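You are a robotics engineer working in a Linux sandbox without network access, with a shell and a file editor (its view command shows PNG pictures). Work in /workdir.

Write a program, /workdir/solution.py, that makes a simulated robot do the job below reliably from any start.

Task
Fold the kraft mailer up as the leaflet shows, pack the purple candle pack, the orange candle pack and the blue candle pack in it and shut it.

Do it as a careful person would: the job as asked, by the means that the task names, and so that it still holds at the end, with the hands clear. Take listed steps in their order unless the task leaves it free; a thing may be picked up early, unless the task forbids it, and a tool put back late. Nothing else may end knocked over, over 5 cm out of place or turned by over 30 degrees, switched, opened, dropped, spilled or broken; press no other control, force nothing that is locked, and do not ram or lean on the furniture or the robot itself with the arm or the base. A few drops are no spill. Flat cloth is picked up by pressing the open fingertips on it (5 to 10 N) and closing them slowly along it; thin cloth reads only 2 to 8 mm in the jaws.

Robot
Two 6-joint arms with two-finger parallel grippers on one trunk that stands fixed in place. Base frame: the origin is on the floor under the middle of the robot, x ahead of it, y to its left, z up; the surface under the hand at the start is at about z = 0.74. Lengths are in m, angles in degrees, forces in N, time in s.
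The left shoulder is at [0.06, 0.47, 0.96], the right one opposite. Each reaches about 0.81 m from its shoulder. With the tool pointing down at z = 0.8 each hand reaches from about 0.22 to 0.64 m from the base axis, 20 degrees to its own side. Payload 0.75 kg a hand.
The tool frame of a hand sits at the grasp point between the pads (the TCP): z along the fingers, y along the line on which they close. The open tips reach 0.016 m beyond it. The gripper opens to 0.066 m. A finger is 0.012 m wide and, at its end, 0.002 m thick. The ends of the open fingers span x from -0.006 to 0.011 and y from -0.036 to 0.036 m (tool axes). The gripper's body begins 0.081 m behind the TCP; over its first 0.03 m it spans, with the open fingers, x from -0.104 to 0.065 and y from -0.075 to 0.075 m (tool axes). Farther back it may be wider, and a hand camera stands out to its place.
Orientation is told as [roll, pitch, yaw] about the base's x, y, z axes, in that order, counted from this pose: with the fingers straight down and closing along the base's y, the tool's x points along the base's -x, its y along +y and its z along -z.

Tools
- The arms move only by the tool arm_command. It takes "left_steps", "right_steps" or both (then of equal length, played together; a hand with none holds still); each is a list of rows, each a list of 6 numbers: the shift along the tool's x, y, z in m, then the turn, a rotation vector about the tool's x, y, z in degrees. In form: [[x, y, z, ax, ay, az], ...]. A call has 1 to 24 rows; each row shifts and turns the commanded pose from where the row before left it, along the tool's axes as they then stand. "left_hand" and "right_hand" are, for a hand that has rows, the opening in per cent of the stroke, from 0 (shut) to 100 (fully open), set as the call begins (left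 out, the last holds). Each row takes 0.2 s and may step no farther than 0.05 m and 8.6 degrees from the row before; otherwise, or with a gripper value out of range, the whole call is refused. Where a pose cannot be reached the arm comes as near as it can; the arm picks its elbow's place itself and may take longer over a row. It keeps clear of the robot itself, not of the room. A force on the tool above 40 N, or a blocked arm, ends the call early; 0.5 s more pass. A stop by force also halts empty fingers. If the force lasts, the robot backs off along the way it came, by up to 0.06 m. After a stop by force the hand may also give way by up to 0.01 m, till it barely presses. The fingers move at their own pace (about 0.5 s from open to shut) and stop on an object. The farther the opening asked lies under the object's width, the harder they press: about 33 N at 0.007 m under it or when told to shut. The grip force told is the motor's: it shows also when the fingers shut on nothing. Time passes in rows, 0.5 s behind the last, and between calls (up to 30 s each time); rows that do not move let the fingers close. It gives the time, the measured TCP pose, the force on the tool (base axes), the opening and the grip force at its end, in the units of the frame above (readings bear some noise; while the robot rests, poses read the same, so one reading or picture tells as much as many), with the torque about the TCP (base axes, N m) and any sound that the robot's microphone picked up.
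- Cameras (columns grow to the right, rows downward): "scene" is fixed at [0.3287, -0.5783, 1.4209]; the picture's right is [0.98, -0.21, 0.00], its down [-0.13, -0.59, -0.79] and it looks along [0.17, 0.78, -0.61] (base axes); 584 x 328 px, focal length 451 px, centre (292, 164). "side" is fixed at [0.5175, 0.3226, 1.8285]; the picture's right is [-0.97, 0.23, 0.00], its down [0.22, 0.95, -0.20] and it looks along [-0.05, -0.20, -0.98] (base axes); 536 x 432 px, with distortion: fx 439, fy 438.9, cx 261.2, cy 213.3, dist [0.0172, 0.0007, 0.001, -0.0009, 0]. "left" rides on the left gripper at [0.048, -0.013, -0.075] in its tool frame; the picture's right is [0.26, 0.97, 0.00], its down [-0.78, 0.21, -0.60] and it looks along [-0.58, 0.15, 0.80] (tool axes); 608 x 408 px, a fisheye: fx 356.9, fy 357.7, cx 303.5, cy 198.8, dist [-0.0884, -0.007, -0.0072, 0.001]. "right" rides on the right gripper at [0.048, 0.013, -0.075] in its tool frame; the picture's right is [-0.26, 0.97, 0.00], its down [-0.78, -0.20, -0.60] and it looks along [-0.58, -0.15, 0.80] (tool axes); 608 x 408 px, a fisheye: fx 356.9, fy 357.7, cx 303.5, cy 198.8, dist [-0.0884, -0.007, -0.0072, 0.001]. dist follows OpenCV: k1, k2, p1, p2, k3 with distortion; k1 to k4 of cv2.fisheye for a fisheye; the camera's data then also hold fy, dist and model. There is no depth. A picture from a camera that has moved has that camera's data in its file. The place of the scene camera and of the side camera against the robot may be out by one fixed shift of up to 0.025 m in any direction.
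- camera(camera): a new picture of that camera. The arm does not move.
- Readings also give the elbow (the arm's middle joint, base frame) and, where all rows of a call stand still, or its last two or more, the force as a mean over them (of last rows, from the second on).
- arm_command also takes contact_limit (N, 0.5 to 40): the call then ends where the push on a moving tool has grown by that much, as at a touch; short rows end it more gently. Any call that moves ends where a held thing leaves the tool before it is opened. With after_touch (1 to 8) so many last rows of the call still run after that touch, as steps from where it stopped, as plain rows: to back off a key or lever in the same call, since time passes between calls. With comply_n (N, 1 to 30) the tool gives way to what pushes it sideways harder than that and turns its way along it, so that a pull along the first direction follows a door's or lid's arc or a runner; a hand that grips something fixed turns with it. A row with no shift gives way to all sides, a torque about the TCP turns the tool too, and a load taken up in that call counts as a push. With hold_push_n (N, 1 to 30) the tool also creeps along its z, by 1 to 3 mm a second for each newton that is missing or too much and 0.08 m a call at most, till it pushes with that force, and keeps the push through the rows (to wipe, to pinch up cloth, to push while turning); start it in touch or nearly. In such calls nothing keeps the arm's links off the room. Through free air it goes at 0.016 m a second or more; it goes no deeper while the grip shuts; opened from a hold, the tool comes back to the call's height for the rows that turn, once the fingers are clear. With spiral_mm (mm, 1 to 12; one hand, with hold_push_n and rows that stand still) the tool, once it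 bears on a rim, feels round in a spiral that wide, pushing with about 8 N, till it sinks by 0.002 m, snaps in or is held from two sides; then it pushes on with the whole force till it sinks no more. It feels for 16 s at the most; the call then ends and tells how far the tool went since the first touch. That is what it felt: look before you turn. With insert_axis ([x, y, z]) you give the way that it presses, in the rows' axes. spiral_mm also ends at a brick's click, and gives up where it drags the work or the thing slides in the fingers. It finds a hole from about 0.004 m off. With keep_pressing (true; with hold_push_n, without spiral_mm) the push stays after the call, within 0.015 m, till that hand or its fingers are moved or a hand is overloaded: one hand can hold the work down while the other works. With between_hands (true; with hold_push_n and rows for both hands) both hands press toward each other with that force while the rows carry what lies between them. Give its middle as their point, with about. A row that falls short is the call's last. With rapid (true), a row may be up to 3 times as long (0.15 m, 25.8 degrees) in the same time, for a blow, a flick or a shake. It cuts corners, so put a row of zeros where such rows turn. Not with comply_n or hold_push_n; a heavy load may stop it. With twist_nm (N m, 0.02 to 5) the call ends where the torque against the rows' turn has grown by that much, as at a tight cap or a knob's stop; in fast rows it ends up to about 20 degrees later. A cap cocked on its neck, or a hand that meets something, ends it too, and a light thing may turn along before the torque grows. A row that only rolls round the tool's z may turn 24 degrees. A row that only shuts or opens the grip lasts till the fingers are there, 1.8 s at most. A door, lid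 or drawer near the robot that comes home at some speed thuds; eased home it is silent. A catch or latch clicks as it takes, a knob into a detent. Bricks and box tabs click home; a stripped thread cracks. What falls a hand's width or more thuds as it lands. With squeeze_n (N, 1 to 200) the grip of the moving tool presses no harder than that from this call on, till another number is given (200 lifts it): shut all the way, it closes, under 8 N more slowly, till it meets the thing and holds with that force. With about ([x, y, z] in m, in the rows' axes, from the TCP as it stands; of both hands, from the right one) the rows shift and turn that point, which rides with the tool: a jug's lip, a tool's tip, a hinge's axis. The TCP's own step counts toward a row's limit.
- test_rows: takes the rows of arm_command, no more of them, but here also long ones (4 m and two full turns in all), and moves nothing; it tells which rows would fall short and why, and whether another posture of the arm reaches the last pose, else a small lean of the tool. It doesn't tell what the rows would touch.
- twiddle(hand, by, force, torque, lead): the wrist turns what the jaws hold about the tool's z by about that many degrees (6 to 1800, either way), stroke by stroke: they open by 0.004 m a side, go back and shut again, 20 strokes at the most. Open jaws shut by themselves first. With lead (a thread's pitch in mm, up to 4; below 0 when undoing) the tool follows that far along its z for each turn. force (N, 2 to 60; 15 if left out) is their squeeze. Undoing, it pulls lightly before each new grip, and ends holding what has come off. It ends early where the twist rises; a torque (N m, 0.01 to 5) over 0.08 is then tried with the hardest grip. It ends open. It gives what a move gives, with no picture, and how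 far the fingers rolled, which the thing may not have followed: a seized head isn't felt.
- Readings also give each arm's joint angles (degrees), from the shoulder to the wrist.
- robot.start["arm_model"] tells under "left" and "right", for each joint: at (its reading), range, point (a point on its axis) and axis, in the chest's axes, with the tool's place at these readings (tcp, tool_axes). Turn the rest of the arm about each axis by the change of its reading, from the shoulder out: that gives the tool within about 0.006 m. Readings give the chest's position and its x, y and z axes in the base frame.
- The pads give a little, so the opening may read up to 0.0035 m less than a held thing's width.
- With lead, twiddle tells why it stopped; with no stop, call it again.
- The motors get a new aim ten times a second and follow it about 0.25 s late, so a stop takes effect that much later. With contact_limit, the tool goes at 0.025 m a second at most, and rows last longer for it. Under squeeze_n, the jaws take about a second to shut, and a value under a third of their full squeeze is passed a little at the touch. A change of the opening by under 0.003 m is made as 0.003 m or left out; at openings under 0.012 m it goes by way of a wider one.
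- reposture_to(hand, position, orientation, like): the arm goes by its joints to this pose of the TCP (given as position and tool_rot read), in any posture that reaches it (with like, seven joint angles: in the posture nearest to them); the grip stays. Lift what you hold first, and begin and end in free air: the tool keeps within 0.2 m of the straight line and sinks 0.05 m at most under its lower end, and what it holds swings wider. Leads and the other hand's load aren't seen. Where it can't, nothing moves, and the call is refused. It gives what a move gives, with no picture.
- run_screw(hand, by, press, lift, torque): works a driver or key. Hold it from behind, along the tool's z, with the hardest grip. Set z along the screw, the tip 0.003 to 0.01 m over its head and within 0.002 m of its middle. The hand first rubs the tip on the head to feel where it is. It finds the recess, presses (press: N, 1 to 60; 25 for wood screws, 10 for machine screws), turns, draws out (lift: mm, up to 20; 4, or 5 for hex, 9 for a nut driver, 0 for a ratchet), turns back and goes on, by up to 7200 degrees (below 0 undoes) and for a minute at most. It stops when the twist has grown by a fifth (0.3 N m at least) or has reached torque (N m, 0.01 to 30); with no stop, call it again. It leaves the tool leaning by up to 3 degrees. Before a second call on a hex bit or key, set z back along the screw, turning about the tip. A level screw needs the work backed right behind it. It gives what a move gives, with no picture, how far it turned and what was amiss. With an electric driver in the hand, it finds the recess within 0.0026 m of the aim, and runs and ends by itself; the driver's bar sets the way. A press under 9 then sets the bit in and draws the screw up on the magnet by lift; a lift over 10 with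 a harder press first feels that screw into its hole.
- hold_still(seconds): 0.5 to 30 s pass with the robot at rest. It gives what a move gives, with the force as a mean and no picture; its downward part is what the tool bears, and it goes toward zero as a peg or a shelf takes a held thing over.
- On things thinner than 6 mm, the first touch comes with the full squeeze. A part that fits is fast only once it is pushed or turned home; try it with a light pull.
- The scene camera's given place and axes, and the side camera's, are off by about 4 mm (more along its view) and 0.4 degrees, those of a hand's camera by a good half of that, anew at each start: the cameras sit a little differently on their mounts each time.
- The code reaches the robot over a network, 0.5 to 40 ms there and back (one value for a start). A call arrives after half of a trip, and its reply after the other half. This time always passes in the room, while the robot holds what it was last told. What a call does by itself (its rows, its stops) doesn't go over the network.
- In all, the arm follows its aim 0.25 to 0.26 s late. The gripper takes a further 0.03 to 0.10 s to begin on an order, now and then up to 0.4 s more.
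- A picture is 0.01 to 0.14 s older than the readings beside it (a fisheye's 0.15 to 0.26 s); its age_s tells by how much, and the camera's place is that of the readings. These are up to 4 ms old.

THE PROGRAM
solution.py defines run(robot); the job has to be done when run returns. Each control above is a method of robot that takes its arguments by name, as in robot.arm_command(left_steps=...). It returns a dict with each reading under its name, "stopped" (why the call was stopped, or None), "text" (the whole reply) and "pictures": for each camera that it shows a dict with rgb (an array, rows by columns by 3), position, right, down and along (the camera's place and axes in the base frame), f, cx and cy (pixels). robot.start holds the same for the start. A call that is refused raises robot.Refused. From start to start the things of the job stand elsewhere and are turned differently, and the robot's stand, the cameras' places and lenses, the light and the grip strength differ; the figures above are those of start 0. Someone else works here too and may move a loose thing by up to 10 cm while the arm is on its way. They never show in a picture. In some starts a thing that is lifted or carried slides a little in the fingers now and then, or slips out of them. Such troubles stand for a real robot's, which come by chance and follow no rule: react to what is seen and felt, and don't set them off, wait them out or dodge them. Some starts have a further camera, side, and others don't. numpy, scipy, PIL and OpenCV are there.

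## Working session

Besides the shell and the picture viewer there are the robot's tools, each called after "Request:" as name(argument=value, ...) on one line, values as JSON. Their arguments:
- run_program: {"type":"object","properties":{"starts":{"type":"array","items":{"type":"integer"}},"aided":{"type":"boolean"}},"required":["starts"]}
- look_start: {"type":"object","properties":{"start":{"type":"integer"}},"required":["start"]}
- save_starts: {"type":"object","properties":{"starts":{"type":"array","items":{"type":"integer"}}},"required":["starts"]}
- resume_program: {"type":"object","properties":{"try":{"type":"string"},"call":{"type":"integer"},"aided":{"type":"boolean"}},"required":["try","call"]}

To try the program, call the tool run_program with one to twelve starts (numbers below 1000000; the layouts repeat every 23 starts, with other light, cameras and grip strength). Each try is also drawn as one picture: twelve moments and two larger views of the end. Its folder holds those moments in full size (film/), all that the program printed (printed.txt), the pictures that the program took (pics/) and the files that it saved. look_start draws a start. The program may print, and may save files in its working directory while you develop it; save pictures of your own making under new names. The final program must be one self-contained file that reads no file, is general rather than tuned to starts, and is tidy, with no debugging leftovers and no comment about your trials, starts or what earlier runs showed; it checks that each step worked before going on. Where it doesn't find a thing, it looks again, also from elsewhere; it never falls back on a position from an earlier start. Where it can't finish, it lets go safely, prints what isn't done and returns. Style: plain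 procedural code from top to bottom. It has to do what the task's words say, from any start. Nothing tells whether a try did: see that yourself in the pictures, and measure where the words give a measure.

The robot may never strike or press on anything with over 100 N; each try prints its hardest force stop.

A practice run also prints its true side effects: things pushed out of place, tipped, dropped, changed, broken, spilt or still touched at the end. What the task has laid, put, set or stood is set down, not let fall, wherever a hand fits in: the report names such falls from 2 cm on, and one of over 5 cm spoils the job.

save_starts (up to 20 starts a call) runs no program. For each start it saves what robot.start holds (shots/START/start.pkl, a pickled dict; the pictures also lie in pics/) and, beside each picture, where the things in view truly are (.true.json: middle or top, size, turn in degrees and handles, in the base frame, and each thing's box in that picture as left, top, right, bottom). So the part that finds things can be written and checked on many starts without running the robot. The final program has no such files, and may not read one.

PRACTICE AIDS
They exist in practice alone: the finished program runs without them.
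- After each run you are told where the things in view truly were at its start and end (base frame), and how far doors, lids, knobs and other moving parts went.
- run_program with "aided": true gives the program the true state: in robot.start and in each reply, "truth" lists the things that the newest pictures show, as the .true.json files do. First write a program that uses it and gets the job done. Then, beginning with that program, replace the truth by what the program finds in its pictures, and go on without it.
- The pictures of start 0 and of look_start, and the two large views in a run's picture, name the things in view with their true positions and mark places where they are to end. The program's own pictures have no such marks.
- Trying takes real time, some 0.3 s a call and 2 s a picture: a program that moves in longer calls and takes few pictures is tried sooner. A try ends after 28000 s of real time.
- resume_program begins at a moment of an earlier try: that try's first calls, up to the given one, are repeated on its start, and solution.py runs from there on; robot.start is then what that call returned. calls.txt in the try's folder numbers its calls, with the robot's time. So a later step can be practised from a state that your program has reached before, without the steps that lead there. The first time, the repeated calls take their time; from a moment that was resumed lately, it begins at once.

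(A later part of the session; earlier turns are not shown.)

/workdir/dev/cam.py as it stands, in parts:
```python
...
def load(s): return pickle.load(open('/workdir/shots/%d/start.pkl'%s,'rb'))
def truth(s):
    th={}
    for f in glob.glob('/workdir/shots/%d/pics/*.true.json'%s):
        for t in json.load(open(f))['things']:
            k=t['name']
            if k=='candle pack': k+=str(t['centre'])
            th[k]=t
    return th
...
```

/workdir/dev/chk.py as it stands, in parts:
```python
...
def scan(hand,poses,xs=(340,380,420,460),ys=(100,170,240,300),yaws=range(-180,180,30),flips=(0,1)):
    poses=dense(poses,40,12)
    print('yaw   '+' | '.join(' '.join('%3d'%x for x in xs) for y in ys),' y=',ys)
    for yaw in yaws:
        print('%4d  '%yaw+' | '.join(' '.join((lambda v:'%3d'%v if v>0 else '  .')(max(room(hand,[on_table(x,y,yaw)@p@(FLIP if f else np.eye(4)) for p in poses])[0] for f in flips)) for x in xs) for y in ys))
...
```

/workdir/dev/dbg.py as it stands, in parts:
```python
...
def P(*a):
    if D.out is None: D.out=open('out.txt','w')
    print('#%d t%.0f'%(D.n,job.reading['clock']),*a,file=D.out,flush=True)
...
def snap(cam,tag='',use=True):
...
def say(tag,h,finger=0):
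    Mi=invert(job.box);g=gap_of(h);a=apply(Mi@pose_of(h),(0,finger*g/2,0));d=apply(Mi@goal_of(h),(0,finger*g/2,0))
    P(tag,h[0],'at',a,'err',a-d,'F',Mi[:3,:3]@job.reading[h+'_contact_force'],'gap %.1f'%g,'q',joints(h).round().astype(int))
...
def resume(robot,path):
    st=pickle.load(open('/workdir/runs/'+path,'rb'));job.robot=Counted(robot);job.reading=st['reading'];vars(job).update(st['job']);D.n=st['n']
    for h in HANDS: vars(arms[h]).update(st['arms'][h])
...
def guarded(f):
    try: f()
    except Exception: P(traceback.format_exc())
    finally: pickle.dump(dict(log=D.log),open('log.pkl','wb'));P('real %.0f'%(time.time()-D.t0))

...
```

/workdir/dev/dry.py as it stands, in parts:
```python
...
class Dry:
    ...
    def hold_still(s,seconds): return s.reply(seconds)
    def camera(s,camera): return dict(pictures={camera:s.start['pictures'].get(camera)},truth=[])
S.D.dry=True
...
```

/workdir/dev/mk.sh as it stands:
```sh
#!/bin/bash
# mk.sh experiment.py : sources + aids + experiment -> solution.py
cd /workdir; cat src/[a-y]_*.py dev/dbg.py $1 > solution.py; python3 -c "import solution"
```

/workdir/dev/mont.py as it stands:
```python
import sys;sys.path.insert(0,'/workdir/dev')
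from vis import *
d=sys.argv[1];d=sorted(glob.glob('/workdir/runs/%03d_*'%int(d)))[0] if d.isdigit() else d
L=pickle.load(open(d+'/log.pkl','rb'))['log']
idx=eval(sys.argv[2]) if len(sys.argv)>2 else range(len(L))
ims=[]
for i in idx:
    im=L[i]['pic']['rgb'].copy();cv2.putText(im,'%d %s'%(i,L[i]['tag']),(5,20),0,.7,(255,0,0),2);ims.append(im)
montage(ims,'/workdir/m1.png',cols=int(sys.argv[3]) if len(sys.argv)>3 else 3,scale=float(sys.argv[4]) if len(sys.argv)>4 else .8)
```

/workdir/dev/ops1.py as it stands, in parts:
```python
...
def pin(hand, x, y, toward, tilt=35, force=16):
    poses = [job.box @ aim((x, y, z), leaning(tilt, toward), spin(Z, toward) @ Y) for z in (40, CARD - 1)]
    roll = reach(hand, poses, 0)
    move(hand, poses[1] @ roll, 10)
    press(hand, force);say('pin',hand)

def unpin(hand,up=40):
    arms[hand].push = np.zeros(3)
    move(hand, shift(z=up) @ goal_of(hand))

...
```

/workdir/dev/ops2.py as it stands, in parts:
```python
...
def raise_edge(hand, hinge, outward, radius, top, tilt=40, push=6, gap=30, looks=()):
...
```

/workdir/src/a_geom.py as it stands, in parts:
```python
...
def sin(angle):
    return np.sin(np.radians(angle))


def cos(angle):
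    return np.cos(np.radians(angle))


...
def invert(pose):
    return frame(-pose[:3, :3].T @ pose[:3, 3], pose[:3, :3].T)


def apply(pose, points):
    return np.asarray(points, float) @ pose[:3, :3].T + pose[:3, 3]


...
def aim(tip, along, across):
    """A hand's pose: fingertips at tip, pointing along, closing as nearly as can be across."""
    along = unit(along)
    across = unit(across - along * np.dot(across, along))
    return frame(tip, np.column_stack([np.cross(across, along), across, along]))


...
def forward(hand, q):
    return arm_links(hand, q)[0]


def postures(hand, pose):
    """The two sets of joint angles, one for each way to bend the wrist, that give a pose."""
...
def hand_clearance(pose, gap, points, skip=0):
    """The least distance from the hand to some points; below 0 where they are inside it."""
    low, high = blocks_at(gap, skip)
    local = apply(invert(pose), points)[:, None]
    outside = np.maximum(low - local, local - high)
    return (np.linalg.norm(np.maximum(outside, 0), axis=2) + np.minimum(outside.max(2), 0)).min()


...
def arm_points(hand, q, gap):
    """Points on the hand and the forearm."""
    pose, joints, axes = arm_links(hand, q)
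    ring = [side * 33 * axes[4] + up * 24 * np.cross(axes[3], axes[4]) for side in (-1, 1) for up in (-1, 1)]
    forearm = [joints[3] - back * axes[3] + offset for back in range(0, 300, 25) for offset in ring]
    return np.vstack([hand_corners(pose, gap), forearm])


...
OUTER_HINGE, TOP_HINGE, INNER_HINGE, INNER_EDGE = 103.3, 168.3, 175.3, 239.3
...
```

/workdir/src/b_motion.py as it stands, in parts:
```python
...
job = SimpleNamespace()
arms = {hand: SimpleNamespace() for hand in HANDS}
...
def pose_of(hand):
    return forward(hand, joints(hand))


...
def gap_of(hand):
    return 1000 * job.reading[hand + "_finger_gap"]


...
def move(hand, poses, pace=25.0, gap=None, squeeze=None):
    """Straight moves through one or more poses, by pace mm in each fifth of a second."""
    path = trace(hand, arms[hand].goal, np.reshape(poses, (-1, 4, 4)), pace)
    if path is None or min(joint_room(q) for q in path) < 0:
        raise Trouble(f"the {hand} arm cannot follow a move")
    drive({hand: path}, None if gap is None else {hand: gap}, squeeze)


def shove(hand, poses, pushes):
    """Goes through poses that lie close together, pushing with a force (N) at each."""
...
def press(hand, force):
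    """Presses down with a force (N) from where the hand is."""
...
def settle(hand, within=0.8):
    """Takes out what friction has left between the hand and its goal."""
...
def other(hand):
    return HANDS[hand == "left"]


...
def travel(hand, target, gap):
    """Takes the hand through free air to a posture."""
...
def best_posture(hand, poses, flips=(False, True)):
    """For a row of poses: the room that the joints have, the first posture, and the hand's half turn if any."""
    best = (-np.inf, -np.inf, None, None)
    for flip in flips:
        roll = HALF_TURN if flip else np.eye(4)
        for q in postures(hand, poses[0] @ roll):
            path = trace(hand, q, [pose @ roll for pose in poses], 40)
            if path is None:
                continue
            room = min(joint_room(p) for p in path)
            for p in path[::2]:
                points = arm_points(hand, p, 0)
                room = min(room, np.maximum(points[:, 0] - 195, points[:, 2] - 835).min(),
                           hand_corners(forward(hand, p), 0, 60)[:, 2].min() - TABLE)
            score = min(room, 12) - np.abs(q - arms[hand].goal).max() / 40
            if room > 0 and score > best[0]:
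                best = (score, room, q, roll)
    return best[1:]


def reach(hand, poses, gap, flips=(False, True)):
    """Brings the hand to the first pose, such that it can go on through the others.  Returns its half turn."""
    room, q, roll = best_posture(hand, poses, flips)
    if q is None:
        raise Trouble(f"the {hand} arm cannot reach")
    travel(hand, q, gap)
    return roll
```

View /workdir/m1.png

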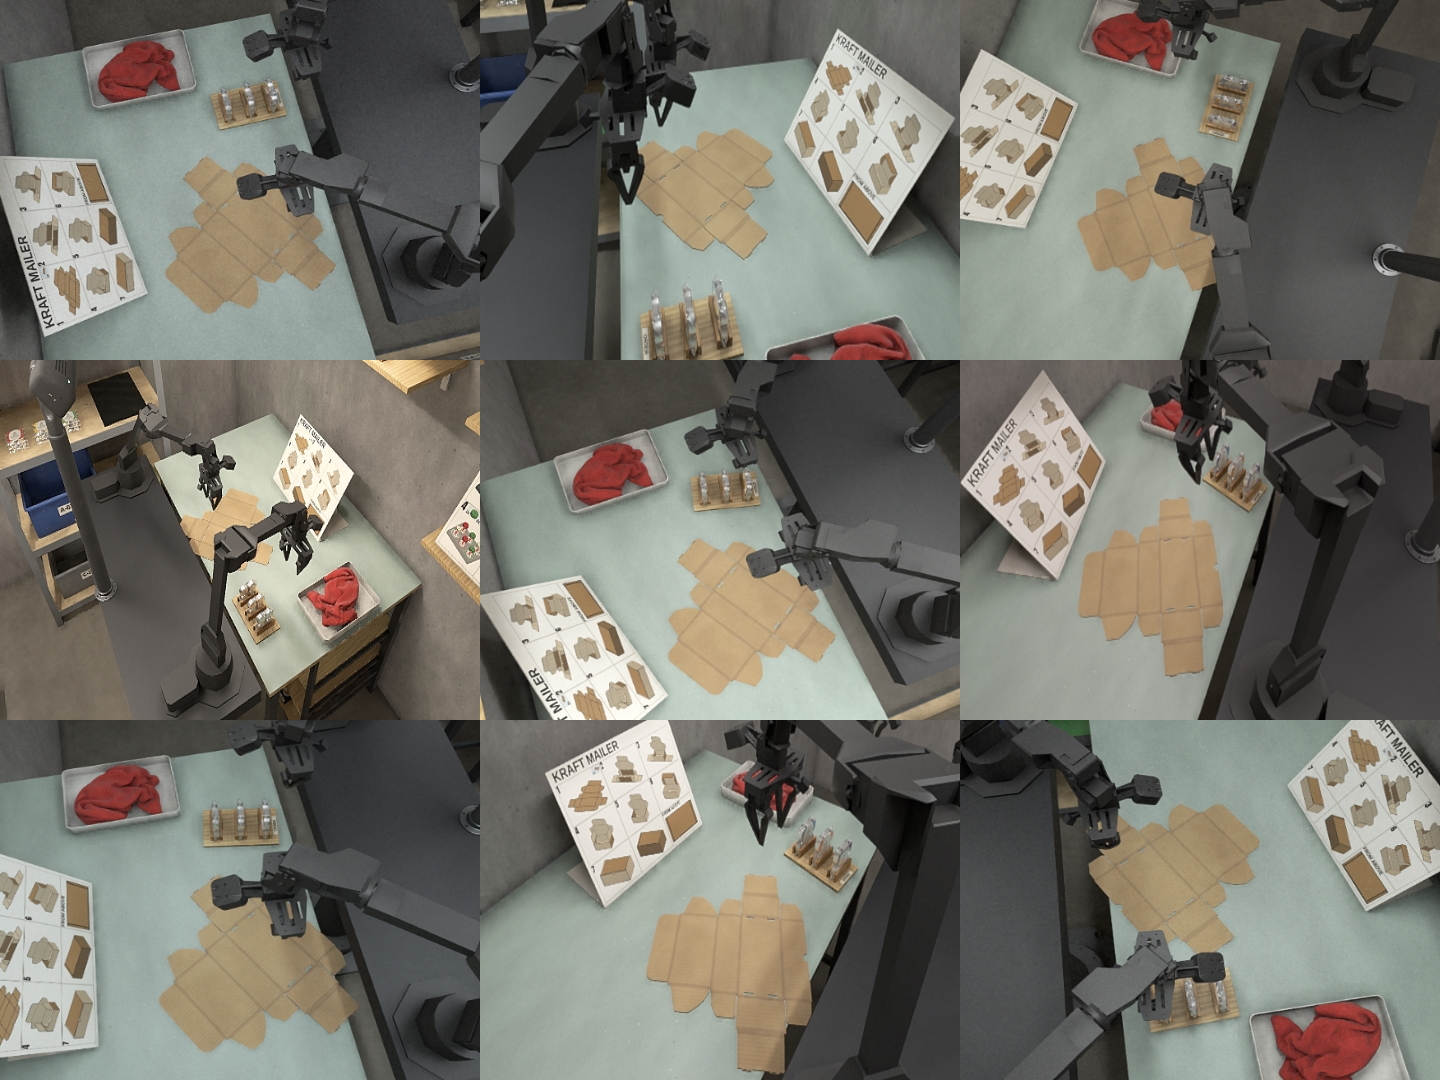

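```bash
cd /workdir && cat > dev/e7.py <<'E'

def run(robot):
    resume(robot,'026_start3/mark_a.pkl');guarded(go)
def go():
    h='left'
    pin('right',85,-20,-35,44,22)
    raise_edge(h,(-172,0,0),-X,INNER_EDGE-172,76,40,6,looks=(10,40));snap('scene')
    unpin('right');travel('right',postures('right',aim((340,-100,960),-Z,Y))[0],0)
    pin('left',70,30,150,25,22)
    raise_edge('right',(70,-54,0),-Y,65,52,15,10,looks=(10,28));snap('scene')
E
dev/mk.sh "dev/ops1.py dev/ops2.py dev/e7.py" && python3 dev/dry.py | tail -30;  python3 - <<'E'
import sys;sys.path.insert(0,'dev')
from cam import *
for s in range(23):
    t=truth(s);r=t['order rack'];m=t['kraft mailer'];a=np.radians(r['yaw'])
    ey=abs(np.sin(a))*.06+abs(np.cos(a))*.1;ex=abs(np.cos(a))*.06+abs(np.sin(a))*.1
    print(s,r['centre'][:2],r['yaw'],'ymax %.3f x %.2f..%.2f'%(r['centre'][1]+ey,r['centre'][0]-ex,r['centre'][0]+ex),m['centre'][:2],m['yaw'],list(load(s)['pictures']))
E
```

```text
#46 t60 pin r at [ 85. -20.   2.] err [-0. -0. -0.] F [-0.3  1.5 -0.5] gap 0.0 q [ 62  65  51  18  21 -23]
#52 t68 down l at [-246.3   -0.    -1. ] err [-0. -0.  0.] F [-0.4  0.1 -5. ] gap 30.0 q [ 36  25 140 -56  47  71]
#53 t70 in l at [-239.3   -0.    -1. ] err [-0. -0.  0.] F [-0.4  0.1 -5. ] gap 30.0 q [ 34  25 141 -58  46  71]
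#54 t71 arc 10 l at [-238.3    0.    11.7] err [-0.  0.  0.] F [-0.4  0.1 -5. ] gap 30.0 q [ 34  22 141 -56  47  68]
#55 t71 [0] arc 10 left [] {}
#56 t73 arc 40 l at [-223.6   -0.    43.3] err [-0. -0.  0.] F [-0.4  0.1 -5. ] gap 30.0 q [ 31  14 142 -54  50  60]
#57 t73 [1] arc 40 left [] {}
#58 t75 arc 76 l at [-188.3   -0.    65.3] err [-0.  0.  0.] F [-0.4  0.1 -5. ] gap 30.0 q [ 23   9 144 -56  50  53]
#59 t75 [2] arc 76 left [] {}
#61 t77 [3] off left [] {}
#63 t78 [4]  scene [] {}
#70 t91 pin l at [70. 30.  2.] err [-0. -0.  0.] F [-0.4  0.1 -5. ] gap 0.0 q [-26  36 103 -38  42 107]
#70 t91 Traceback (most recent call last):
  File "/workdir/solution.py", line 627, in guarded
    try: f()
         ~^^
  File "/workdir/solution.py", line 710, in go
    raise_edge('right',(70,-54,0),-Y,65,52,15,10,looks=(10,28));snap('scene')
    ~~~~~~~~~~^^^^^^^^^^^^^^^^^^^^^^^^^^^^^^^^^^^^^^^^^^^^^^^^^
  File "/workdir/solution.py", line 686, in raise_edge
    roll = reach(hand, [S(radius + 7, 0, 30), S(radius + 7, 0), S(radius, top / 2), S(radius, top)], gap)
  File "/workdir/solution.py", line 577, in reach
    raise Trouble(f"the {hand} arm cannot reach")
solution.Trouble: the right arm cannot reach

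#70 t91 real 2

0 [0.368, -0.09] -89.0 ymax -0.028 x 0.27..0.47 [0.428, 0.267] -56.0 ['scene', 'right', 'left', 'side']
1 [0.383, -0.22] 174.0 ymax -0.114 x 0.31..0.45 [0.422, 0.154] -55.0 ['scene', 'right', 'left', 'side']
2 [0.381, -0.311] -90.0 ymax -0.251 x 0.28..0.48 [0.355, 0.121] -125.0 ['scene', 'right', 'left', 'side']
3 [0.322, -0.327] -179.0 ymax -0.226 x 0.26..0.38 [0.362, 0.038] -51.0 ['scene', 'right', 'left', 'side']
4 [0.36, -0.103] -81.0 ymax -0.028 x 0.25..0.47 [0.423, 0.273] -76.0 ['scene', 'right', 'left', 'side']
5 [0.356, -0.086] -105.0 ymax -0.002 x 0.24..0.47 [0.409, 0.261] -60.0 ['scene', 'right', 'left', 'side']Traceback (most recent call last):
  File "<stdin>", line 4, in <module>
KeyError: 'order rack'
```

```bash
cd /workdir && python3 - <<'E'
import sys;sys.path.insert(0,'dev')
from cam import *
for s in range(6,23):
    t=truth(s);m=t['kraft mailer']
    if 'order rack' not in t: print(s,m['centre'][:2],m['yaw'],[k for k in t if not k.startswith('kraft')],list(load(s)['pictures']));continue
    r=t['order rack'];a=np.radians(r['yaw'])
    ey=abs(np.sin(a))*.06+abs(np.cos(a))*.1;ex=abs(np.cos(a))*.06+abs(np.sin(a))*.1
    print(s,r['centre'][:2],r['yaw'],'ymax %.3f x %.2f..%.2f'%(r['centre'][1]+ey,r['centre'][0]-ex,r['centre'][0]+ex),m['centre'][:2],m['yaw'],len(load(s)['pictures']))
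from chk import *
def finger_pose(place, outward, tilt, gap):
    along, up = -sin(tilt) * outward - cos(tilt) * Z, -cos(tilt) * outward + sin(tilt) * Z
    return aim(place + up * gap / 2, along, up)
for hand,x in(('right',70),('right',95),('left',0),('left',70)):
  for tilt in(15,30):
    print(hand,x,tilt)
    scan(hand,[finger_pose(np.array([x,-54-r*cos(a),r*sin(a)+z]),-Y,tilt,20) for r,a,z in((72,0,30),(72,0,0),(65,25,0),(65,50,0))],xs=(380,410,440),ys=(140,190,240),yaws=(-120,-90,-60,-30))
E
```

```text
6 [0.365, 0.181] -99.0 ['candle pack[0.308, -0.13, 0.787]', 'candle pack[0.372, -0.124, 0.787]', 'candle pack[0.436, -0.118, 0.787]'] ['scene', 'right', 'left', 'side']
7 [0.369, -0.162] -79.0 ymax -0.084 x 0.26..0.48 [0.334, 0.185] -109.0 4
8 [0.352, -0.152] -99.0 ymax -0.077 x 0.24..0.46 [0.355, 0.211] -59.0 4
9 [0.35, -0.094] -96.0 ymax -0.024 x 0.24..0.46 [0.378, 0.242] -66.0 4
10 [0.379, -0.104] -91.0 ymax -0.042 x 0.28..0.48 [0.437, 0.205] -59.0 4
11 [0.37, -0.167] -94.0 ymax -0.100 x 0.27..0.47 [0.357, 0.204] -61.0 4
12 [0.433, -0.21] -88.0 ymax -0.147 x 0.33..0.54 [0.398, 0.108] -59.0 4
13 [0.376, -0.103] -95.0 ymax -0.035 x 0.27..0.48 [0.425, 0.197] -64.0 4
14 [0.429, -0.077] -30.0 ymax 0.040 x 0.33..0.53 [0.46, 0.298] -55.0 4
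15 [0.336, -0.131] -94.0 ymax -0.064 x 0.23..0.44 [0.384, 0.218] -90.0 4
16 [0.364, -0.259] -90.0 ymax -0.199 x 0.26..0.46 [0.347, 0.079] -63.0 4
17 [0.396, -0.159] 46.0 ymax -0.046 x 0.28..0.51 [0.441, 0.218] -66.0 4
18 [0.355, -0.109] 96.0 ymax -0.039 x 0.25..0.46 [0.335, 0.27] -73.0 4
19 [0.346, -0.125] -88.0 ymax -0.062 x 0.24..0.45 [0.431, 0.234] -59.0 4
20 [0.373, -0.101] -97.0 ymax -0.029 x 0.27..0.48 [0.415, 0.248] -70.0 4
21 [0.347, -0.111] -94.0 ymax -0.044 x 0.24..0.45 [0.338, 0.256] -67.0 4
22 [0.355, -0.292] -102.0 ymax -0.213 x 0.24..0.47 [0.385, 0.007] -55.0 4
right 70 15
yaw   380 410 440 | 380 410 440 | 380 410 440  y= (140, 190, 240)
-120    .   .   . |   .   .   . |   .   .   .
 -90    4   4   8 |   .   .   . |   .   .   .
 -60   23  21  17 |  13   8   0 |   .   .   .
 -30   20  16  10 |   8   .   . |   .   .   .
right 70 30
yaw   380 410 440 | 380 410 440 | 380 410 440  y= (140, 190, 240)
-120    .   .   . |   .   .   . |   .   .   .
 -90    .   .   5 |   .   .   . |   .   .   .
 -60    5  25  24 |   5  18  16 |   5   6   .
 -30   23  24  22 |  21  17  13 |  10   4   .
right 95 15
yaw   380 410 440 | 380 410 440 | 380 410 440  y= (140, 190, 240)
-120    .   .   . |   .   .   . |   .   .   .
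 -90    4   4  13 |   4   2   . |   .   .   .
 -60   25  23  20 |  17  13   7 |   .   .   .
 -30   19  15   8 |   7   .   . |   .   .   .
right 95 30
yaw   380 410 440 | 380 410 440 | 380 410 440  y= (140, 190, 240)
-120    .   .   . |   .   .   . |   .   .   .
 -90    .   .   5 |   .   .   3 |   .   .   .
 -60   12  27  25 |  12  21  19 |  12  11   7
 -30   25  24  21 |  20  17  12 |  10   3   .
left 0 15
yaw   380 410 440 | 380 410 440 | 380 410 440  y= (140, 190, 240)
-120    4  21  25 |   4  12  16 |   .   2   8
 -90    4   4  31 |   4   4  31 |   4   4  31
 -60    4  21  27 |   4  21  33 |   4  21  39
 -30   18  15  12 |  26  24  21 |  32  29  27
left 0 30
yaw   380 410 440 | 380 410 440 | 380 410 440  y= (140, 190, 240)
-120    .   5   8 |   .   5   1 |   .   .   .
 -90    .   .   5 |   .   .   5 |   .   .   5
 -60    .   5  24 |   .   5  25 |   .   5  25
 -30    9   6   2 |  19  16  14 |  25  24  21
left 70 15
yaw   380 410 440 | 380 410 440 | 380 410 440  y= (140, 190, 240)
-120    .   4  16 |   .   4  16 |   .   4  13
 -90    4   4  31 |   4   4  31 |   4   4  31
 -60   20  18  15 |  26  26  23 |  26  32  30
 -30    3   .   . |  15  11   6 |  23  20  16
left 70 30
yaw   380 410 440 | 380 410 440 | 380 410 440  y= (140, 190, 240)
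-120    .   .   3 |   .   .   3 |   .   .   3
 -90    .   .   5 |   .   .   5 |   .   .   5
 -60    5  15  13 |   5  23  21 |   5  29  28
 -30    .   .   . |   6   1   . |  16  13   9
```

```bash
cd /workdir && cat > dev/e7.py <<'E'

def run(robot):
    resume(robot,'026_start3/mark_a.pkl');guarded(go)
def go():
    h='left'
    pin('right',85,-15,-30,44,22)
    raise_edge(h,(-172,0,0),-X,INNER_EDGE-172,76,40,6,looks=(10,40));snap('scene')
    raise_edge(h,(55,-54,0),-Y,65,52,12,10,looks=(10,28),gap=16);snap('scene')
E
dev/mk.sh "dev/ops1.py dev/ops2.py dev/e7.py" && python3 dev/dry.py | tail -30
```

```text
#47 t63 pin r at [ 85. -15.   2.] err [ 0. -0. -0.] F [-0.3  1.5 -0.5] gap 0.0 q [ 60  67  48  26  25 -35]
#53 t70 down l at [-246.3   -0.    -1. ] err [-0. -0.  0.] F [-0.4  0.1 -5. ] gap 30.0 q [ 36  25 140 -56  47  71]
#54 t72 in l at [-239.3   -0.    -1. ] err [-0. -0.  0.] F [-0.4  0.1 -5. ] gap 30.0 q [ 34  25 141 -58  46  71]
#55 t74 arc 10 l at [-238.3    0.    11.7] err [-0.  0.  0.] F [-0.4  0.1 -5. ] gap 30.0 q [ 34  22 141 -56  47  68]
#56 t74 [0] arc 10 left [] {}
#57 t75 arc 40 l at [-223.6   -0.    43.3] err [-0. -0.  0.] F [-0.4  0.1 -5. ] gap 30.0 q [ 31  14 142 -54  50  60]
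#58 t75 [1] arc 40 left [] {}
#59 t77 arc 76 l at [-188.3   -0.    65.3] err [-0.  0.  0.] F [-0.4  0.1 -5. ] gap 30.0 q [ 23   9 144 -56  50  53]
#60 t77 [2] arc 76 left [] {}
#62 t79 [3] off left [] {}
#64 t80 [4]  scene [] {}
#70 t89 down l at [  55. -126.   -1.] err [-0.  0. -0.] F [-0.4  0.1 -5. ] gap 16.0 q [-62  26 120  22  33  -6]
#71 t91 in l at [  55. -119.   -1.] err [0. 0. 0.] F [-0.4  0.1 -5. ] gap 16.0 q [-60  26 119  22  33  -5]
#72 t92 arc 10 l at [  55.  -118.    11.3] err [-0.  0. -0.] F [-0.4  0.1 -5. ] gap 16.0 q [-60  24 119  21  35  -3]
#73 t92 [5] arc 10 left [] {}
#74 t94 arc 28 l at [  55.  -111.4   30.5] err [-0. -0.  0.] F [-0.4  0.1 -5. ] gap 16.0 q [-59  22 119  19  38   0]
#75 t94 [6] arc 28 left [] {}
#76 t95 arc 52 l at [ 55.  -94.   51.2] err [-0.  0.  0.] F [-0.4  0.1 -5. ] gap 16.0 q [-57  19 117  18  41   4]
#77 t95 [7] arc 52 left [] {}
#79 t96 [8] off left [] {}
#81 t98 [9]  scene [] {}
#81 t98 real 1
```

Request:
resume_program(try="026_start3", call=41, aided=true)

```text
start 3: the program ran to its end; ended at 85 s after 24 calls; force stops 1, the hardest at 40 N; side effects: mailer is still touched; picture: runs/030_start3/film.png
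truly, at the start (base frame, m): kraft mailer middle [0.362, 0.038, 0.741], turned -51.0 degrees; candle pack middle [0.321, -0.263, 0.787], turned -179.0 degrees; kraft mailer inside top [0.365, 0.041, 0.743], turned -51.0 degrees; candle pack middle [0.322, -0.327, 0.787], turned -179.0 degrees; candle pack middle [0.324, -0.391, 0.787], turned -179.0 degrees; kraft mailer front wall middle [0.295, -0.016, 0.741], turned to 0.0 degrees (shut 90.0, open 0.0); order rack middle [0.322, -0.327, 0.756], turned -179.0 degrees; kraft mailer left front ear middle [0.218, 0.08, 0.741], turned to -0.0 degrees (shut 90.0, open 0.0); kraft mailer right front ear middle [0.374, -0.112, 0.741], turned to -0.0 degrees (shut 90.0, open 0.0); kraft mailer left outer wall middle [0.277, 0.144, 0.741], turned to -0.0 degrees (shut 90.0, open 0.0); red t-shirt middle [0.67, -0.457, 0.767], its own corners (two of the hem, then the upper outer ends) [[0.644, -0.534, 0.745], [0.567, -0.38, 0.745], [0.695, -0.393, 0.745], [0.683, -0.478, 0.745]], the middle of its top edge [0.697, -0.39, 0.746], 19% lying open; kraft mailer right outer wall middle [0.448, -0.067, 0.741], turned to -0.0 degrees (shut 90.0, open 0.0); kraft mailer back wall middle [0.43, 0.093, 0.741], turned to -0.0 degrees (shut 90.0, open 0.0); kraft mailer left wall top middle [0.254, 0.171, 0.741], turned to -0.0 degrees (shut 90.0, open 0.0); plastic tray middle [0.65, -0.47, 0.758], turned -90.0 degrees; kraft mailer left back ear middle [0.35, 0.188, 0.741], turned to 0.0 degrees (shut 90.0, open 0.0)
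truly, at the end (base frame, m): kraft mailer middle [0.376, 0.259, 0.741], turned -74.0 degrees; candle pack middle [0.321, -0.263, 0.787], turned -179.0 degrees; kraft mailer inside top [0.38, 0.261, 0.743], turned -74.0 degrees; candle pack middle [0.322, -0.327, 0.787], turned -179.0 degrees; candle pack middle [0.324, -0.391, 0.787], turned -179.0 degrees; kraft mailer right outer wall middle [0.414, 0.129, 0.742], turned to 0.0 degrees (shut 90.0, open 0.0); kraft mailer right front ear middle [0.329, 0.117, 0.742], turned to 0.2 degrees (shut 90.0, open 0.0); kraft mailer front wall middle [0.293, 0.236, 0.742], turned to 0.0 degrees (shut 90.0, open 0.0); kraft mailer right wall top middle [0.424, 0.094, 0.742], turned to 0.0 degrees (shut 90.0, open 0.0); kraft mailer left front ear middle [0.26, 0.355, 0.742], turned to 0.0 degrees (shut 90.0, open 0.0); kraft mailer right back ear middle [0.492, 0.164, 0.742], turned to 0.0 degrees (shut 90.0, open 0.0); kraft mailer right inner wall middle [0.434, 0.06, 0.742], turned to -0.0 degrees (shut 90.0, open 0.0); kraft mailer left outer wall middle [0.338, 0.39, 0.742], turned to 0.0 degrees (shut 90.0, open 0.0); kraft mailer back wall middle [0.46, 0.284, 0.742], turned to 0.0 degrees (shut 90.0, open 0.0); kraft mailer left wall top middle [0.329, 0.425, 0.742], turned to -0.0 degrees (shut 90.0, open 0.0); kraft mailer left back ear middle [0.424, 0.402, 0.742], turned to 0.1 degrees (shut 90.0, open 0.0)
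truly, parts that move: kraft mailer front wall turns from 90 (shut) to 0 (open) degrees: 0 at the start, 0 to 0 on the way, 0 at the end; kraft mailer left front ear turns from 90 (shut) to 0 (open) degrees: -0 at the start, -0 to -0 on the way, 0 at the end; kraft mailer right front ear turns from 90 (shut) to 0 (open) degrees: -0 at the start, -0 to 0.2 on the way, 0.2 at the end; kraft mailer left outer wall turns from 90 (shut) to 0 (open) degrees: -0 at the start, -0 to -0 on the way, 0 at the end; kraft mailer right outer wall turns from 90 (shut) to 0 (open) degrees: -0 at the start, -0 to -0 on the way, 0 at the end; kraft mailer back wall turns from 90 (shut) to 0 (open) degrees: -0 at the start, -0 to -0 on the way, 0 at the end; kraft mailer left wall top turns from 90 (shut) to 0 (open) degrees: -0 at the start, -0 to -0 on the way, -0 at the end; kraft mailer left back ear turns from 90 (shut) to 0 (open) degrees: 0 at the start, 0 to 0.1 on the way, 0.1 at the end
```

```bash
cd /workdir && cat runs/030_start3/out.txt | cut -c1-220; python3 dev/mont.py 30 "[0,1,2,5,6,7]" 3 .7
```

```text
#45 t61 pin r at [ 80.6 -17.8   7. ] err [-4.4 -2.8  5. ] F [ 5.4 -6.1 23.6] gap 0.0 q [ 61  66  48  26  25 -36]
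#53 t71 down l at [-244.9   -2.1   -0.3] err [ 1.4 -2.1  0.7] F [ 0.8 -2.3  5. ] gap 30.0 q [ 36  25 141 -57  46  71]
#54 t72 in l at [-236.3   -4.1   -0.4] err [ 3.1 -4.1  0.7] F [-6.3  2.7 -3.3] gap 30.4 q [ 34  25 141 -58  46  71]
#55 t74 arc 10 l at [-232.5   -3.9   13.6] err [ 5.8 -3.9  2. ] F [-2.7  4.7 -7.2] gap 30.0 q [ 33  22 142 -56  48  68]
#56 t74 [0] arc 10 left ([0.372, 0.261, 0.741], -74.0, 0) {}
#57 t76 arc 40 l at [-220.5   -4.9   43.5] err [ 3.  -4.9  0.3] F [-1.9  4.8 -5.9] gap 30.0 q [ 30  14 143 -54  51  60]
#58 t76 [1] arc 40 left ([0.372, 0.261, 0.741], -74.0, 0) {}
#59 t78 arc 76 l at [-187.8   -3.1   63.8] err [ 0.5 -3.1 -1.5] F [-1.5  5.7 -5.3] gap 30.0 q [ 23   9 144 -57  50  53]
#60 t78 [2] arc 76 left ([0.372, 0.261, 0.741], -74.0, 0) {}
#62 t80 [3] off left ([0.372, 0.261, 0.741], -74.0, 0) {}
#64 t81 [4]  scene ([0.372, 0.261, 0.741], -74.0, 0) {}
#65 t81   !! arm_command stopped in row 19 (left hand): the force on the tool passed its limit at 40 N (the readings are from after the stop) (hand on the other arm); the commanded pose is now the measured one ['stopped 
#65 t85 Traceback (most recent call last):
  File "solution.py", line 627, in guarded
    try: f()
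         ~^^
  File "solution.py", line 708, in go
    raise_edge(h,(55,-54,0),-Y,65,52,12,10,looks=(10,28),gap=16);snap('scene')
    ~~~~~~~~~~^^^^^^^^^^^^^^^^^^^^^^^^^^^^^^^^^^^^^^^^^^^^^^^^^^
  File "solution.py", line 686, in raise_edge
    roll = reach(hand, [S(radius + 7, 0, 30), S(radius + 7, 0), S(radius, top / 2), S(radius, top)], gap)
  File "solution.py", line 578, in reach
    travel(hand, q, gap)
    ~~~~~~^^^^^^^^^^^^^^
  File "solution.py", line 550, in travel
    drive({hand: path or [target]}, gaps)
    ~~~~~^^^^^^^^^^^^^^^^^^^^^^^^^^^^^^^^
  File "solution.py", line 381, in drive
    call(**{hand + "_steps": rows[hand][first:first + 24] for hand in rows}, **options)
    ~~~~^^^^^^^^^^^^^^^^^^^^^^^^^^^^^^^^^^^^^^^^^^^^^^^^^^^^^^^^^^^^^^^^^^^^^^^^^^^^^^^
  File "solution.py", line 362, in call
    raise Trouble("the arm was stopped: " + job.reading["stopped"])
<run_path>.Trouble: the arm was stopped: stopped in row 19 (left hand): the force on the tool passed its limit at 40 N (the readings are from after the stop) (hand on the other arm); the commanded pose is now the measure

#65 t85 real 61Traceback (most recent call last):
  File "/workdir/dev/mont.py", line 8, in <module>
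    im=L[i]['pic']['rgb'].copy();cv2.putText(im,'%d %s'%(i,L[i]['tag']),(5,20),0,.7,(255,0,0),2);ims.append(im)
       ~^^^
IndexError: list index out of range
```

View /workdir/m1.png

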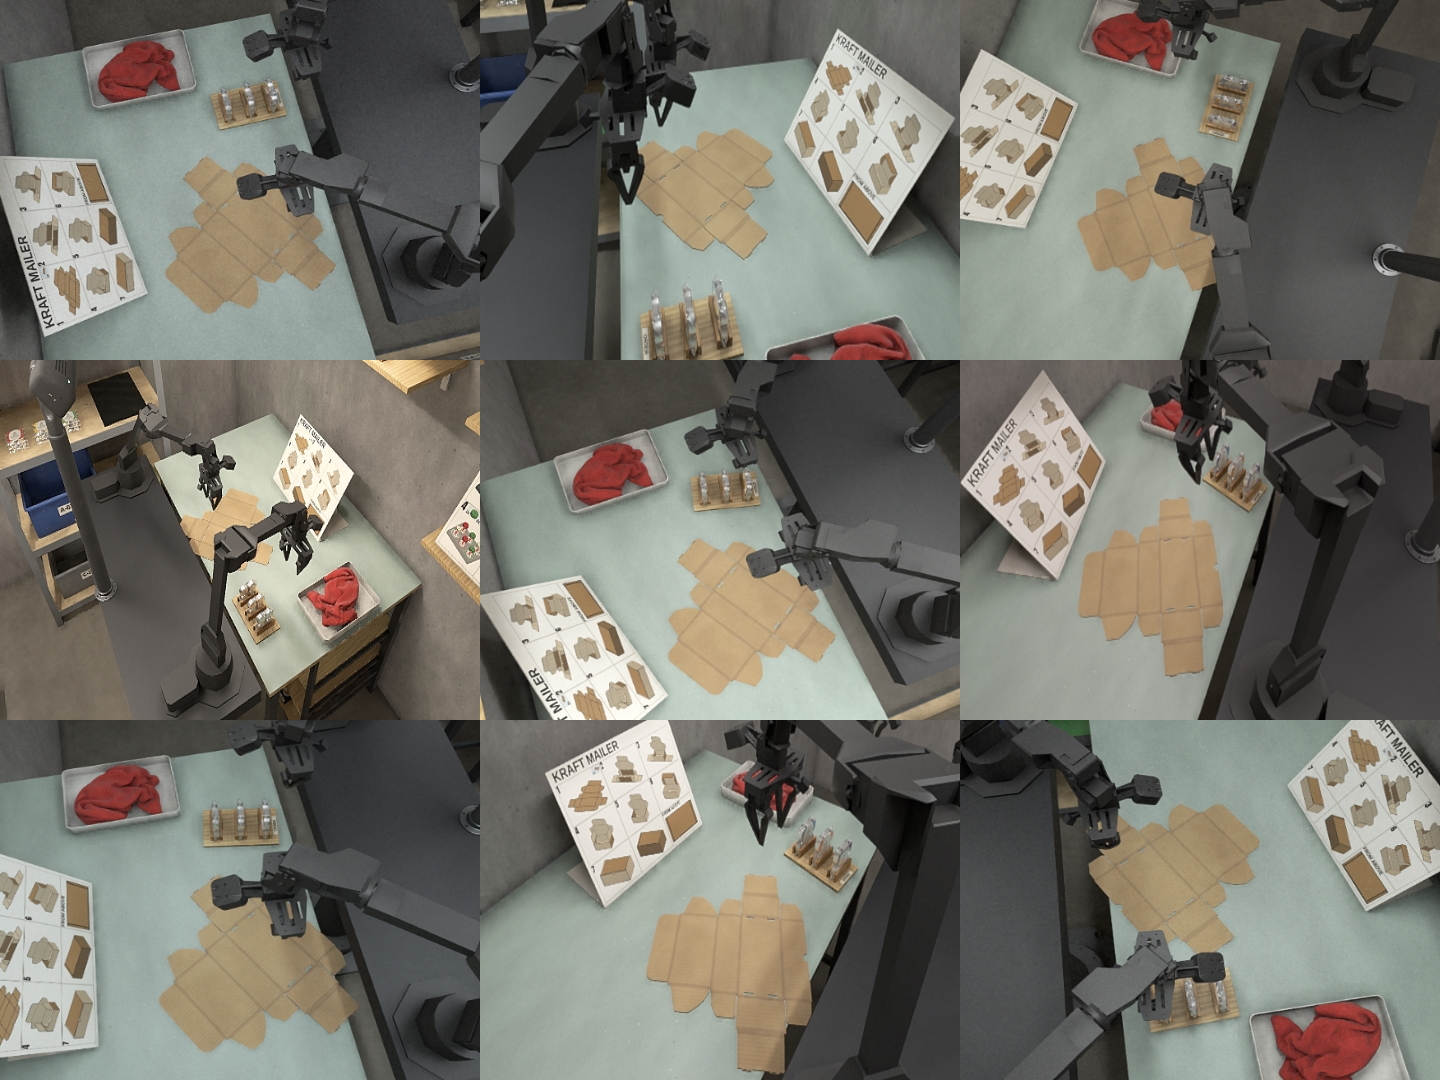

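```bash
cd /workdir && cat > dev/ov.py <<'E'
"""overlay of the model on logged pictures: ov.py RUN [idx] cols scale"""
import sys;sys.path.insert(0,'/workdir/dev');sys.path.insert(0,'/workdir/src')
from vis import montage
import cam,glob,pickle,cv2
from a_geom import *
d=sys.argv[1];d=sorted(glob.glob('/workdir/runs/%03d_*'%int(d)))[0] if d.isdigit() else d
L=pickle.load(open(d+'/log.pkl','rb'))['log']
print(L[0]['pic'].keys())
E
python3 dev/ov.py 30; python3 dev/mont.py 30 "[0,1]" 2 1; cat dev/vis.py; cat dev/t5.py
```

```text
dict_keys(['position', 'right', 'down', 'along', 'f', 'cx', 'cy', 'fy', 'dist', 'model', 'age_s', 'rgb'])
from lib import *
from cam import *
from scipy import ndimage as ndi
HALF=[(0,-108.3),(5.5,-109.8),(9.5,-113.6),None,(12,-119),(99,-119),None,(102,-117.7),(127,-115.7),(149,-101.5),(149,-61),(145.5,-57.3),None,(151,-55.3),(169,-55.3),None,(172,-51.7),(239.3,-48),(239.3,-39),None,(239.3,-16),(239.3,16),None,(239.3,39),(239.3,48),(172,51.7),None,(169,55.3),(151,55.3),None,(145.5,57.3),(149,61),(149,101.5),(127,115.7),(108,117.3),None,(110,126.5),(125,138),(137,151),(149,168),(149,199.5),(95,219.5),None,(88,229),(88,266),(84.5,277),(77,283),(70,284.5),(0,284.5)]
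TH=.003
def outline(half=None,ds=4):
    half=half or HALF;P=[];N=[]
    for a,b in zip(half,half[1:]):
        if a is None or b is None: continue
        a=np.array(a,float);b=np.array(b,float);L=np.linalg.norm(b-a);t=(b-a)/L;n=max(1,int(L/ds))
        for i in range(n):
            for s in(1,-1):
                P.append((a+(b-a)*(i+.5)/n)*[s,1]);N.append([t[1]*s,-t[0]])
    return np.c_[np.array(P)/1000,np.zeros(len(P))],np.c_[np.array(N),np.zeros(len(P))]
def campose(p):
    R=np.array([p['right'],p['down'],p['along']]).T;u,_,v=np.linalg.svd(R);return T(p['position'],u@v)
def withpose(p,C):
    q=dict(p);q['position']=C[:3,3];q['right'],q['down'],q['along']=C[:3,:3].T;return q
def feat(rgb):
    f=cv2.GaussianBlur(rgb.astype(np.float32),(0,0),.8)
    return np.log(f[...,0]+6)-.5*np.log(f[...,2]+6)-.5*np.log(f[...,1]+6),f.mean(2)
def step(C,d): return C@T(d[:3],rv(d[3:]))
def pnp(pic,C,half=None,ranges=(45,35,25,16,10,6,4,3,3),dbg=None):
    """C: camera pose in the blank's frame"""
    P0,N=outline(half);k,g=feat(pic['rgb']);H,W=k.shape
    bright=np.percentile(g,80);bad=ndi.binary_dilation(ndi.binary_opening(g<.5*bright,iterations=3),iterations=3).astype(np.float32)
    for rg in ranges:
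        P=P0.copy();P[:,2]=np.where(((C[:3,3]-P)*N).sum(1)>0,0,TH)
        q=withpose(pic,C);uv=project(q,P);tn=project(q,P+.001*np.cross([0,0,1],N))-uv
        n=np.c_[tn[:,1],-tn[:,0]];n/=np.linalg.norm(n,axis=1)[:,None];n*=np.sign(((project(q,P+.001*N)-uv)*n).sum(1))[:,None]
        s=np.arange(-rg-4,rg+4.1,.5);X=(uv[:,None]+s[None,:,None]*n[:,None]).astype(np.float32)
        K=cv2.remap(k,X[...,0],X[...,1],cv2.INTER_LINEAR);B=cv2.remap(bad,X[...,0],X[...,1],cv2.INTER_LINEAR,borderValue=1)
        G=-ndi.gaussian_filter1d(K,2.5,axis=1,order=1)*(ndi.maximum_filter1d(B,7,axis=1)<.1)
        Gw=G*np.exp(-.5*(s/rg)**2);Gw[:,:8]=0;Gw[:,-8:]=0
        j=Gw.argmax(1).clip(1,len(s)-2);i=np.arange(len(j));a,b,c=G[i,j-1],G[i,j],G[i,j+1]
        good=(b>.018)&(b>=a*.97)&(b>=c*.97)&(a>0)&(c>0)&(((P-C[:3,3])@C[:3,2])>.02)
        e=s[j]+.5*np.clip(.5*(a-c)/(a-2*b+c-1e-9),-1,1)
        J=np.stack([((project(withpose(pic,step(C,d)),P)-uv)*n).sum(1)/1e-5 for d in np.eye(6)*1e-5],1)
        J,e=J[good],e[good]
        if len(e)<15: return C,None
        pr=np.diag(1/np.array([.02]*3+[.1]*3)**2)*(max(1,rg/3)**2*4 if rg>5 else .3)
        d=np.zeros(6)
        for it in range(8):
            r=e-J@d;w=1/(1+(r/max(.6,rg/5))**2);A=(J.T*w)@J+pr;d=np.linalg.solve(A,(J.T*w)@e)
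        C=step(C,d)
    if dbg is not None:
        im=pic['rgb'].copy()
        for u,gd in zip(uv,good):
            if 0<=u[0]<W and 0<=u[1]<H: im[int(u[1]+.5)%H,int(u[0]+.5)%W]=(0,0,255) if gd else (255,0,0)
        dbg.append(im)
    vis=(B[:,len(s)//2]<.1).sum()
    return C,dict(n=int((abs(r)<1.5).sum()),vis=int(vis),rms=float(np.sqrt((w*r*r).sum()/w.sum())),cov=np.linalg.inv(A))
def montage(ims,f,cols=3,scale=1):
    ims=[cv2.resize(i,None,fx=scale,fy=scale,interpolation=cv2.INTER_AREA if scale<1 else cv2.INTER_CUBIC) for i in ims]
    h=max(i.shape[0] for i in ims);w=max(i.shape[1] for i in ims);rows=-(-len(ims)//cols)
    W=np.zeros((h*rows,w*cols,3),np.uint8)
    for k,i in enumerate(ims): W[h*(k//cols):h*(k//cols)+i.shape[0],w*(k%cols):w*(k%cols)+i.shape[1]]=i
    cv2.imwrite(f,W[...,::-1])
from vis import *
from scipy.optimize import least_squares
out=pickle.load(open('/tmp/res2.pkl','rb'))
def grav(h,q):
    M,J,pts,ax=fk(h,q,True)
    ms=[(0.8,pts[1]*.3+pts[2]*.7,2),(.7,(pts[2]+pts[3])/2,4),(.3,pts[3]+.04*M[:3,2],5),(.6,pts[3]+.11*M[:3,2]-.015*M[:3,0],6)]
    return np.array([sum(np.cross(p-pts[j],[0,0,-9.81*m])@ax[j] for m,p,k in ms if j<k) for j in range(6)])
for st in out:
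    M=mailer(load(st)['truth']) if 0 else T(truth(st)['kraft mailer']['centre'][:2]+[.74],Rz(truth(st)['kraft mailer']['yaw']))
    for h in('left','right'):
        O=[o for o in out[st] if o[0]==h]
        G=[grav(h,o[1]) for o in O];L=[np.linalg.cholesky(np.linalg.inv(o[5]['cov']*.3+np.diag([.0004]*3+[.002]*3)**2)).T for o in O]
        def f(x,mode,show=False):
            r=[];E=[]
            for o,g,l in zip(O,G,L):
                q=ik(h,o[2]);dq=x[:6].copy()
                if mode>=1: dq+=x[12:18]*g
                if mode>=2: dq+=x[18:24]*np.tanh(g/.05)
                if mode>=3: dq+=x[24:30]*np.sign(ik(h,o[6])-q)
                A=fk(h,q+dq);X=np.linalg.inv(o[2])@o[3]@T(x[6:9],rv(x[9:12]))
                D=np.linalg.inv(M@T([x[30],x[31],0],rv([0,0,x[32]]))@o[4])@A@X;d=np.r_[D[:3,3],Rot.from_matrix(D[:3,:3]).as_rotvec()];r.append(l@d)
                E.append((M@T([x[30],x[31],0],rv([0,0,x[32]]))@o[4]@np.linalg.inv(X))[:3,3]-A[:3,3])
            if show: return np.array(E)*1000
            return np.r_[np.concatenate(r),x[:6]/.03,x[6:9]/.003,x[9:12]/.005,x[12:18]/.02,x[18:30]/.01,x[30:32]/.0004,x[32]/.004]
        for mode in range(4):
            s=least_squares(f,np.zeros(33),args=(mode,),loss='soft_l1',x_scale=.01);x=s.x
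            print(st,h,mode,round(s.cost),len(O),np.sqrt((f(x,mode,True)**2).mean(0)).round(1),'off',np.degrees(x[:6]).round(1),*((('cam',(x[6:9]*1000).round(1),np.degrees(x[9:12]).round(1)),) if mode==0 else ('',)),np.degrees(x[12:12+6*mode]).round(2).tolist())
```

View /workdir/m1.png

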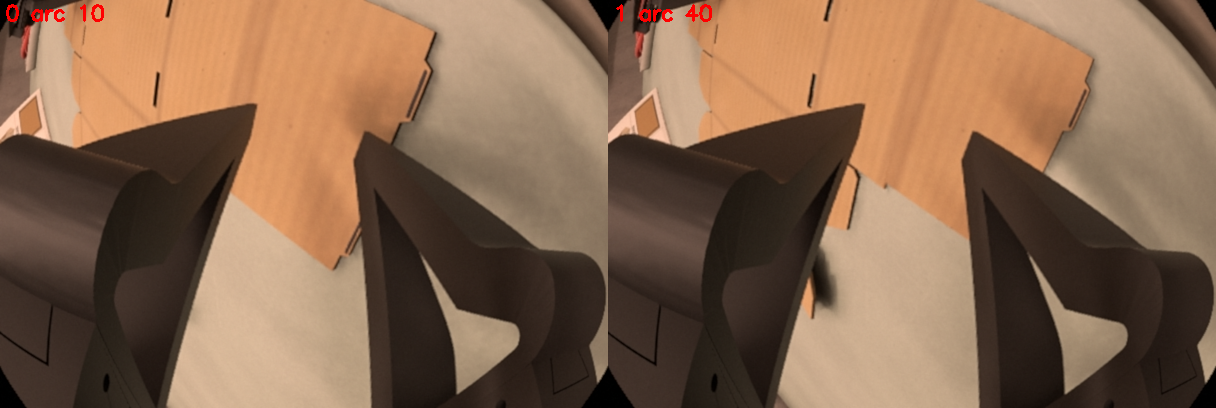

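```bash
cd /workdir && python3 - <<'E'
s=open('src/b_motion.py').read()
s=s.replace('''    best = (-np.inf, -np.inf, None, None)
''','''    best = (-np.inf, -np.inf, None, None)
    theirs = cKDTree(arm_points(other(hand), arms[other(hand)].goal, gap_of(other(hand))))
''')
s=s.replace('''                room = min(room, np.maximum(points[:, 0] - 195, points[:, 2] - 835).min(),
''','''                room = min(room, np.maximum(points[:, 0] - 195, points[:, 2] - 835).min(), theirs.query(points)[0].min() - 20,
                           hand_clearance(forward(hand, p), 0, theirs.data) - 5,
''')
open('src/b_motion.py','w').write(s)
E
cat > dev/ops2.py <<'E'

def finger_pose(place, outward, tilt, gap):
    """The hand leans outward by tilt; the tip of its lower finger is at place (mailer's frame)."""
    along, up = -sin(tilt) * outward - cos(tilt) * Z, -cos(tilt) * outward + sin(tilt) * Z
    return job.box @ aim(place + up * gap / 2, along, up)

def raise_edge(hand, hinge, outward, radius, top, tilt=40, push=8, gap=30, looks=(),down=8,deep=4,pin_=1):
    hinge = np.array(hinge, float)
    ray = lambda a: cos(a) * outward + sin(a) * Z
    S = lambda r, a, z=0: finger_pose(hinge + r * ray(a) + z * Z, outward, tilt, gap)
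    roll = reach(hand, [S(radius + 7, 0, 30), S(radius + 7, 0), S(radius, top / 2), S(radius, top)], gap)
    fb = -1 if roll[1, 1] > 0 else 1
    move(hand, S(radius + 7, 0, 8) @ roll, 12);settle(hand)
    move(hand, S(radius + 7, 0, -1) @ roll, 5);press(hand, down);say('down', hand, fb)
    R = job.box[:3, :3];dn = arms[hand].push
    shove(hand, [S(radius + r, 0, -1) @ roll for r in np.linspace(7,-deep,7)[1:]], [dn - R @ outward * (push-dn[2]*pin_*.6) * k for k in (.4, .6, .8, 1, 1, 1)]);say('in', hand, fb)
    snap(hand,'in',False)
    radius=(apply(invert(job.box)@pose_of(hand),(0,fb*gap/2,0))-hinge)@outward
    last = 0
    for a in looks + (top,):
        angles = [b for b in (0, .5, 1, 2, 4, 7, 10, 14, 18, 23, 28, 34, 40, 46, 52, 58, 64, 70, 76, 82, 88, 94) if last <= b <= a]
        shove(hand, [S(radius, b) @ roll for b in angles], [-R @ ray(b) * push+dn*max(0,.6-.6*b) for b in angles]);last = a + 1
        say('arc %d' % a, hand, fb);r=snap(hand, 'arc %d' % a, False)
        if max(t.get('now',0) for t in r['truth'] if 'wing' not in t['name'])<2: break
    arms[hand].push = np.zeros(3)
    move(hand, [S(radius + 12, max(a - 10,10)) @ roll, S(radius + 20, max(a / 3,10)) @ roll], 12)
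    move(hand, S(radius + 25, top / 3, 40) @ roll)
    snap(hand, 'off')
E
cat > dev/e7.py <<'E'

def run(robot):
    resume(robot,'026_start3/mark_a.pkl');guarded(go)
def go():
    h='left'
    pin('right',85,-15,-30,44,26)
    for tilt,push,deep in((55,14,10),(55,8,4),(30,9,4),(10,9,4)):
        P('----',tilt,push,deep)
        raise_edge(h,(-172,0,0),-X,INNER_EDGE-172,40,tilt,push,looks=(10,),deep=deep)
        if job.folds.get('left inner',0)>1:
            p=[job.box@aim((-215,0,z),-Z,X) for z in(70,2)];r=reach(h,p,0);move(h,p[1]@r);unpin(h);snap(h)
E
dev/mk.sh "dev/ops1.py dev/ops2.py dev/e7.py" && sed -i "s/def camera(s,camera): return dict(pictures={camera:s.start\['pictures'\].get(camera)},truth=\[\])/def camera(s,camera): return dict(pictures={camera:s.start['pictures'].get(camera)},truth=[dict(name='x',now=9)])/" dev/dry.py && python3 dev/dry.py | tail -8
```

```text
#100 t113 [12] in left [] {}
#101 t115 arc 10 l at [-234.3   -0.    11. ] err [ 0. -0.  0.] F [-0.4  0.1 -5. ] gap 30.0 q [  9  12 144 -24  25  15]
#102 t115 [13] arc 10 left [] {}
#103 t117 arc 40 l at [-220.5   -0.    40.7] err [ 0. -0.  0.] F [-0.4  0.1 -5. ] gap 30.0 q [  6   5 143 -19  31   6]
#104 t117 [14] arc 40 left [] {}
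#107 t119 [15] off left [] {}
#107 t119 real 2
```

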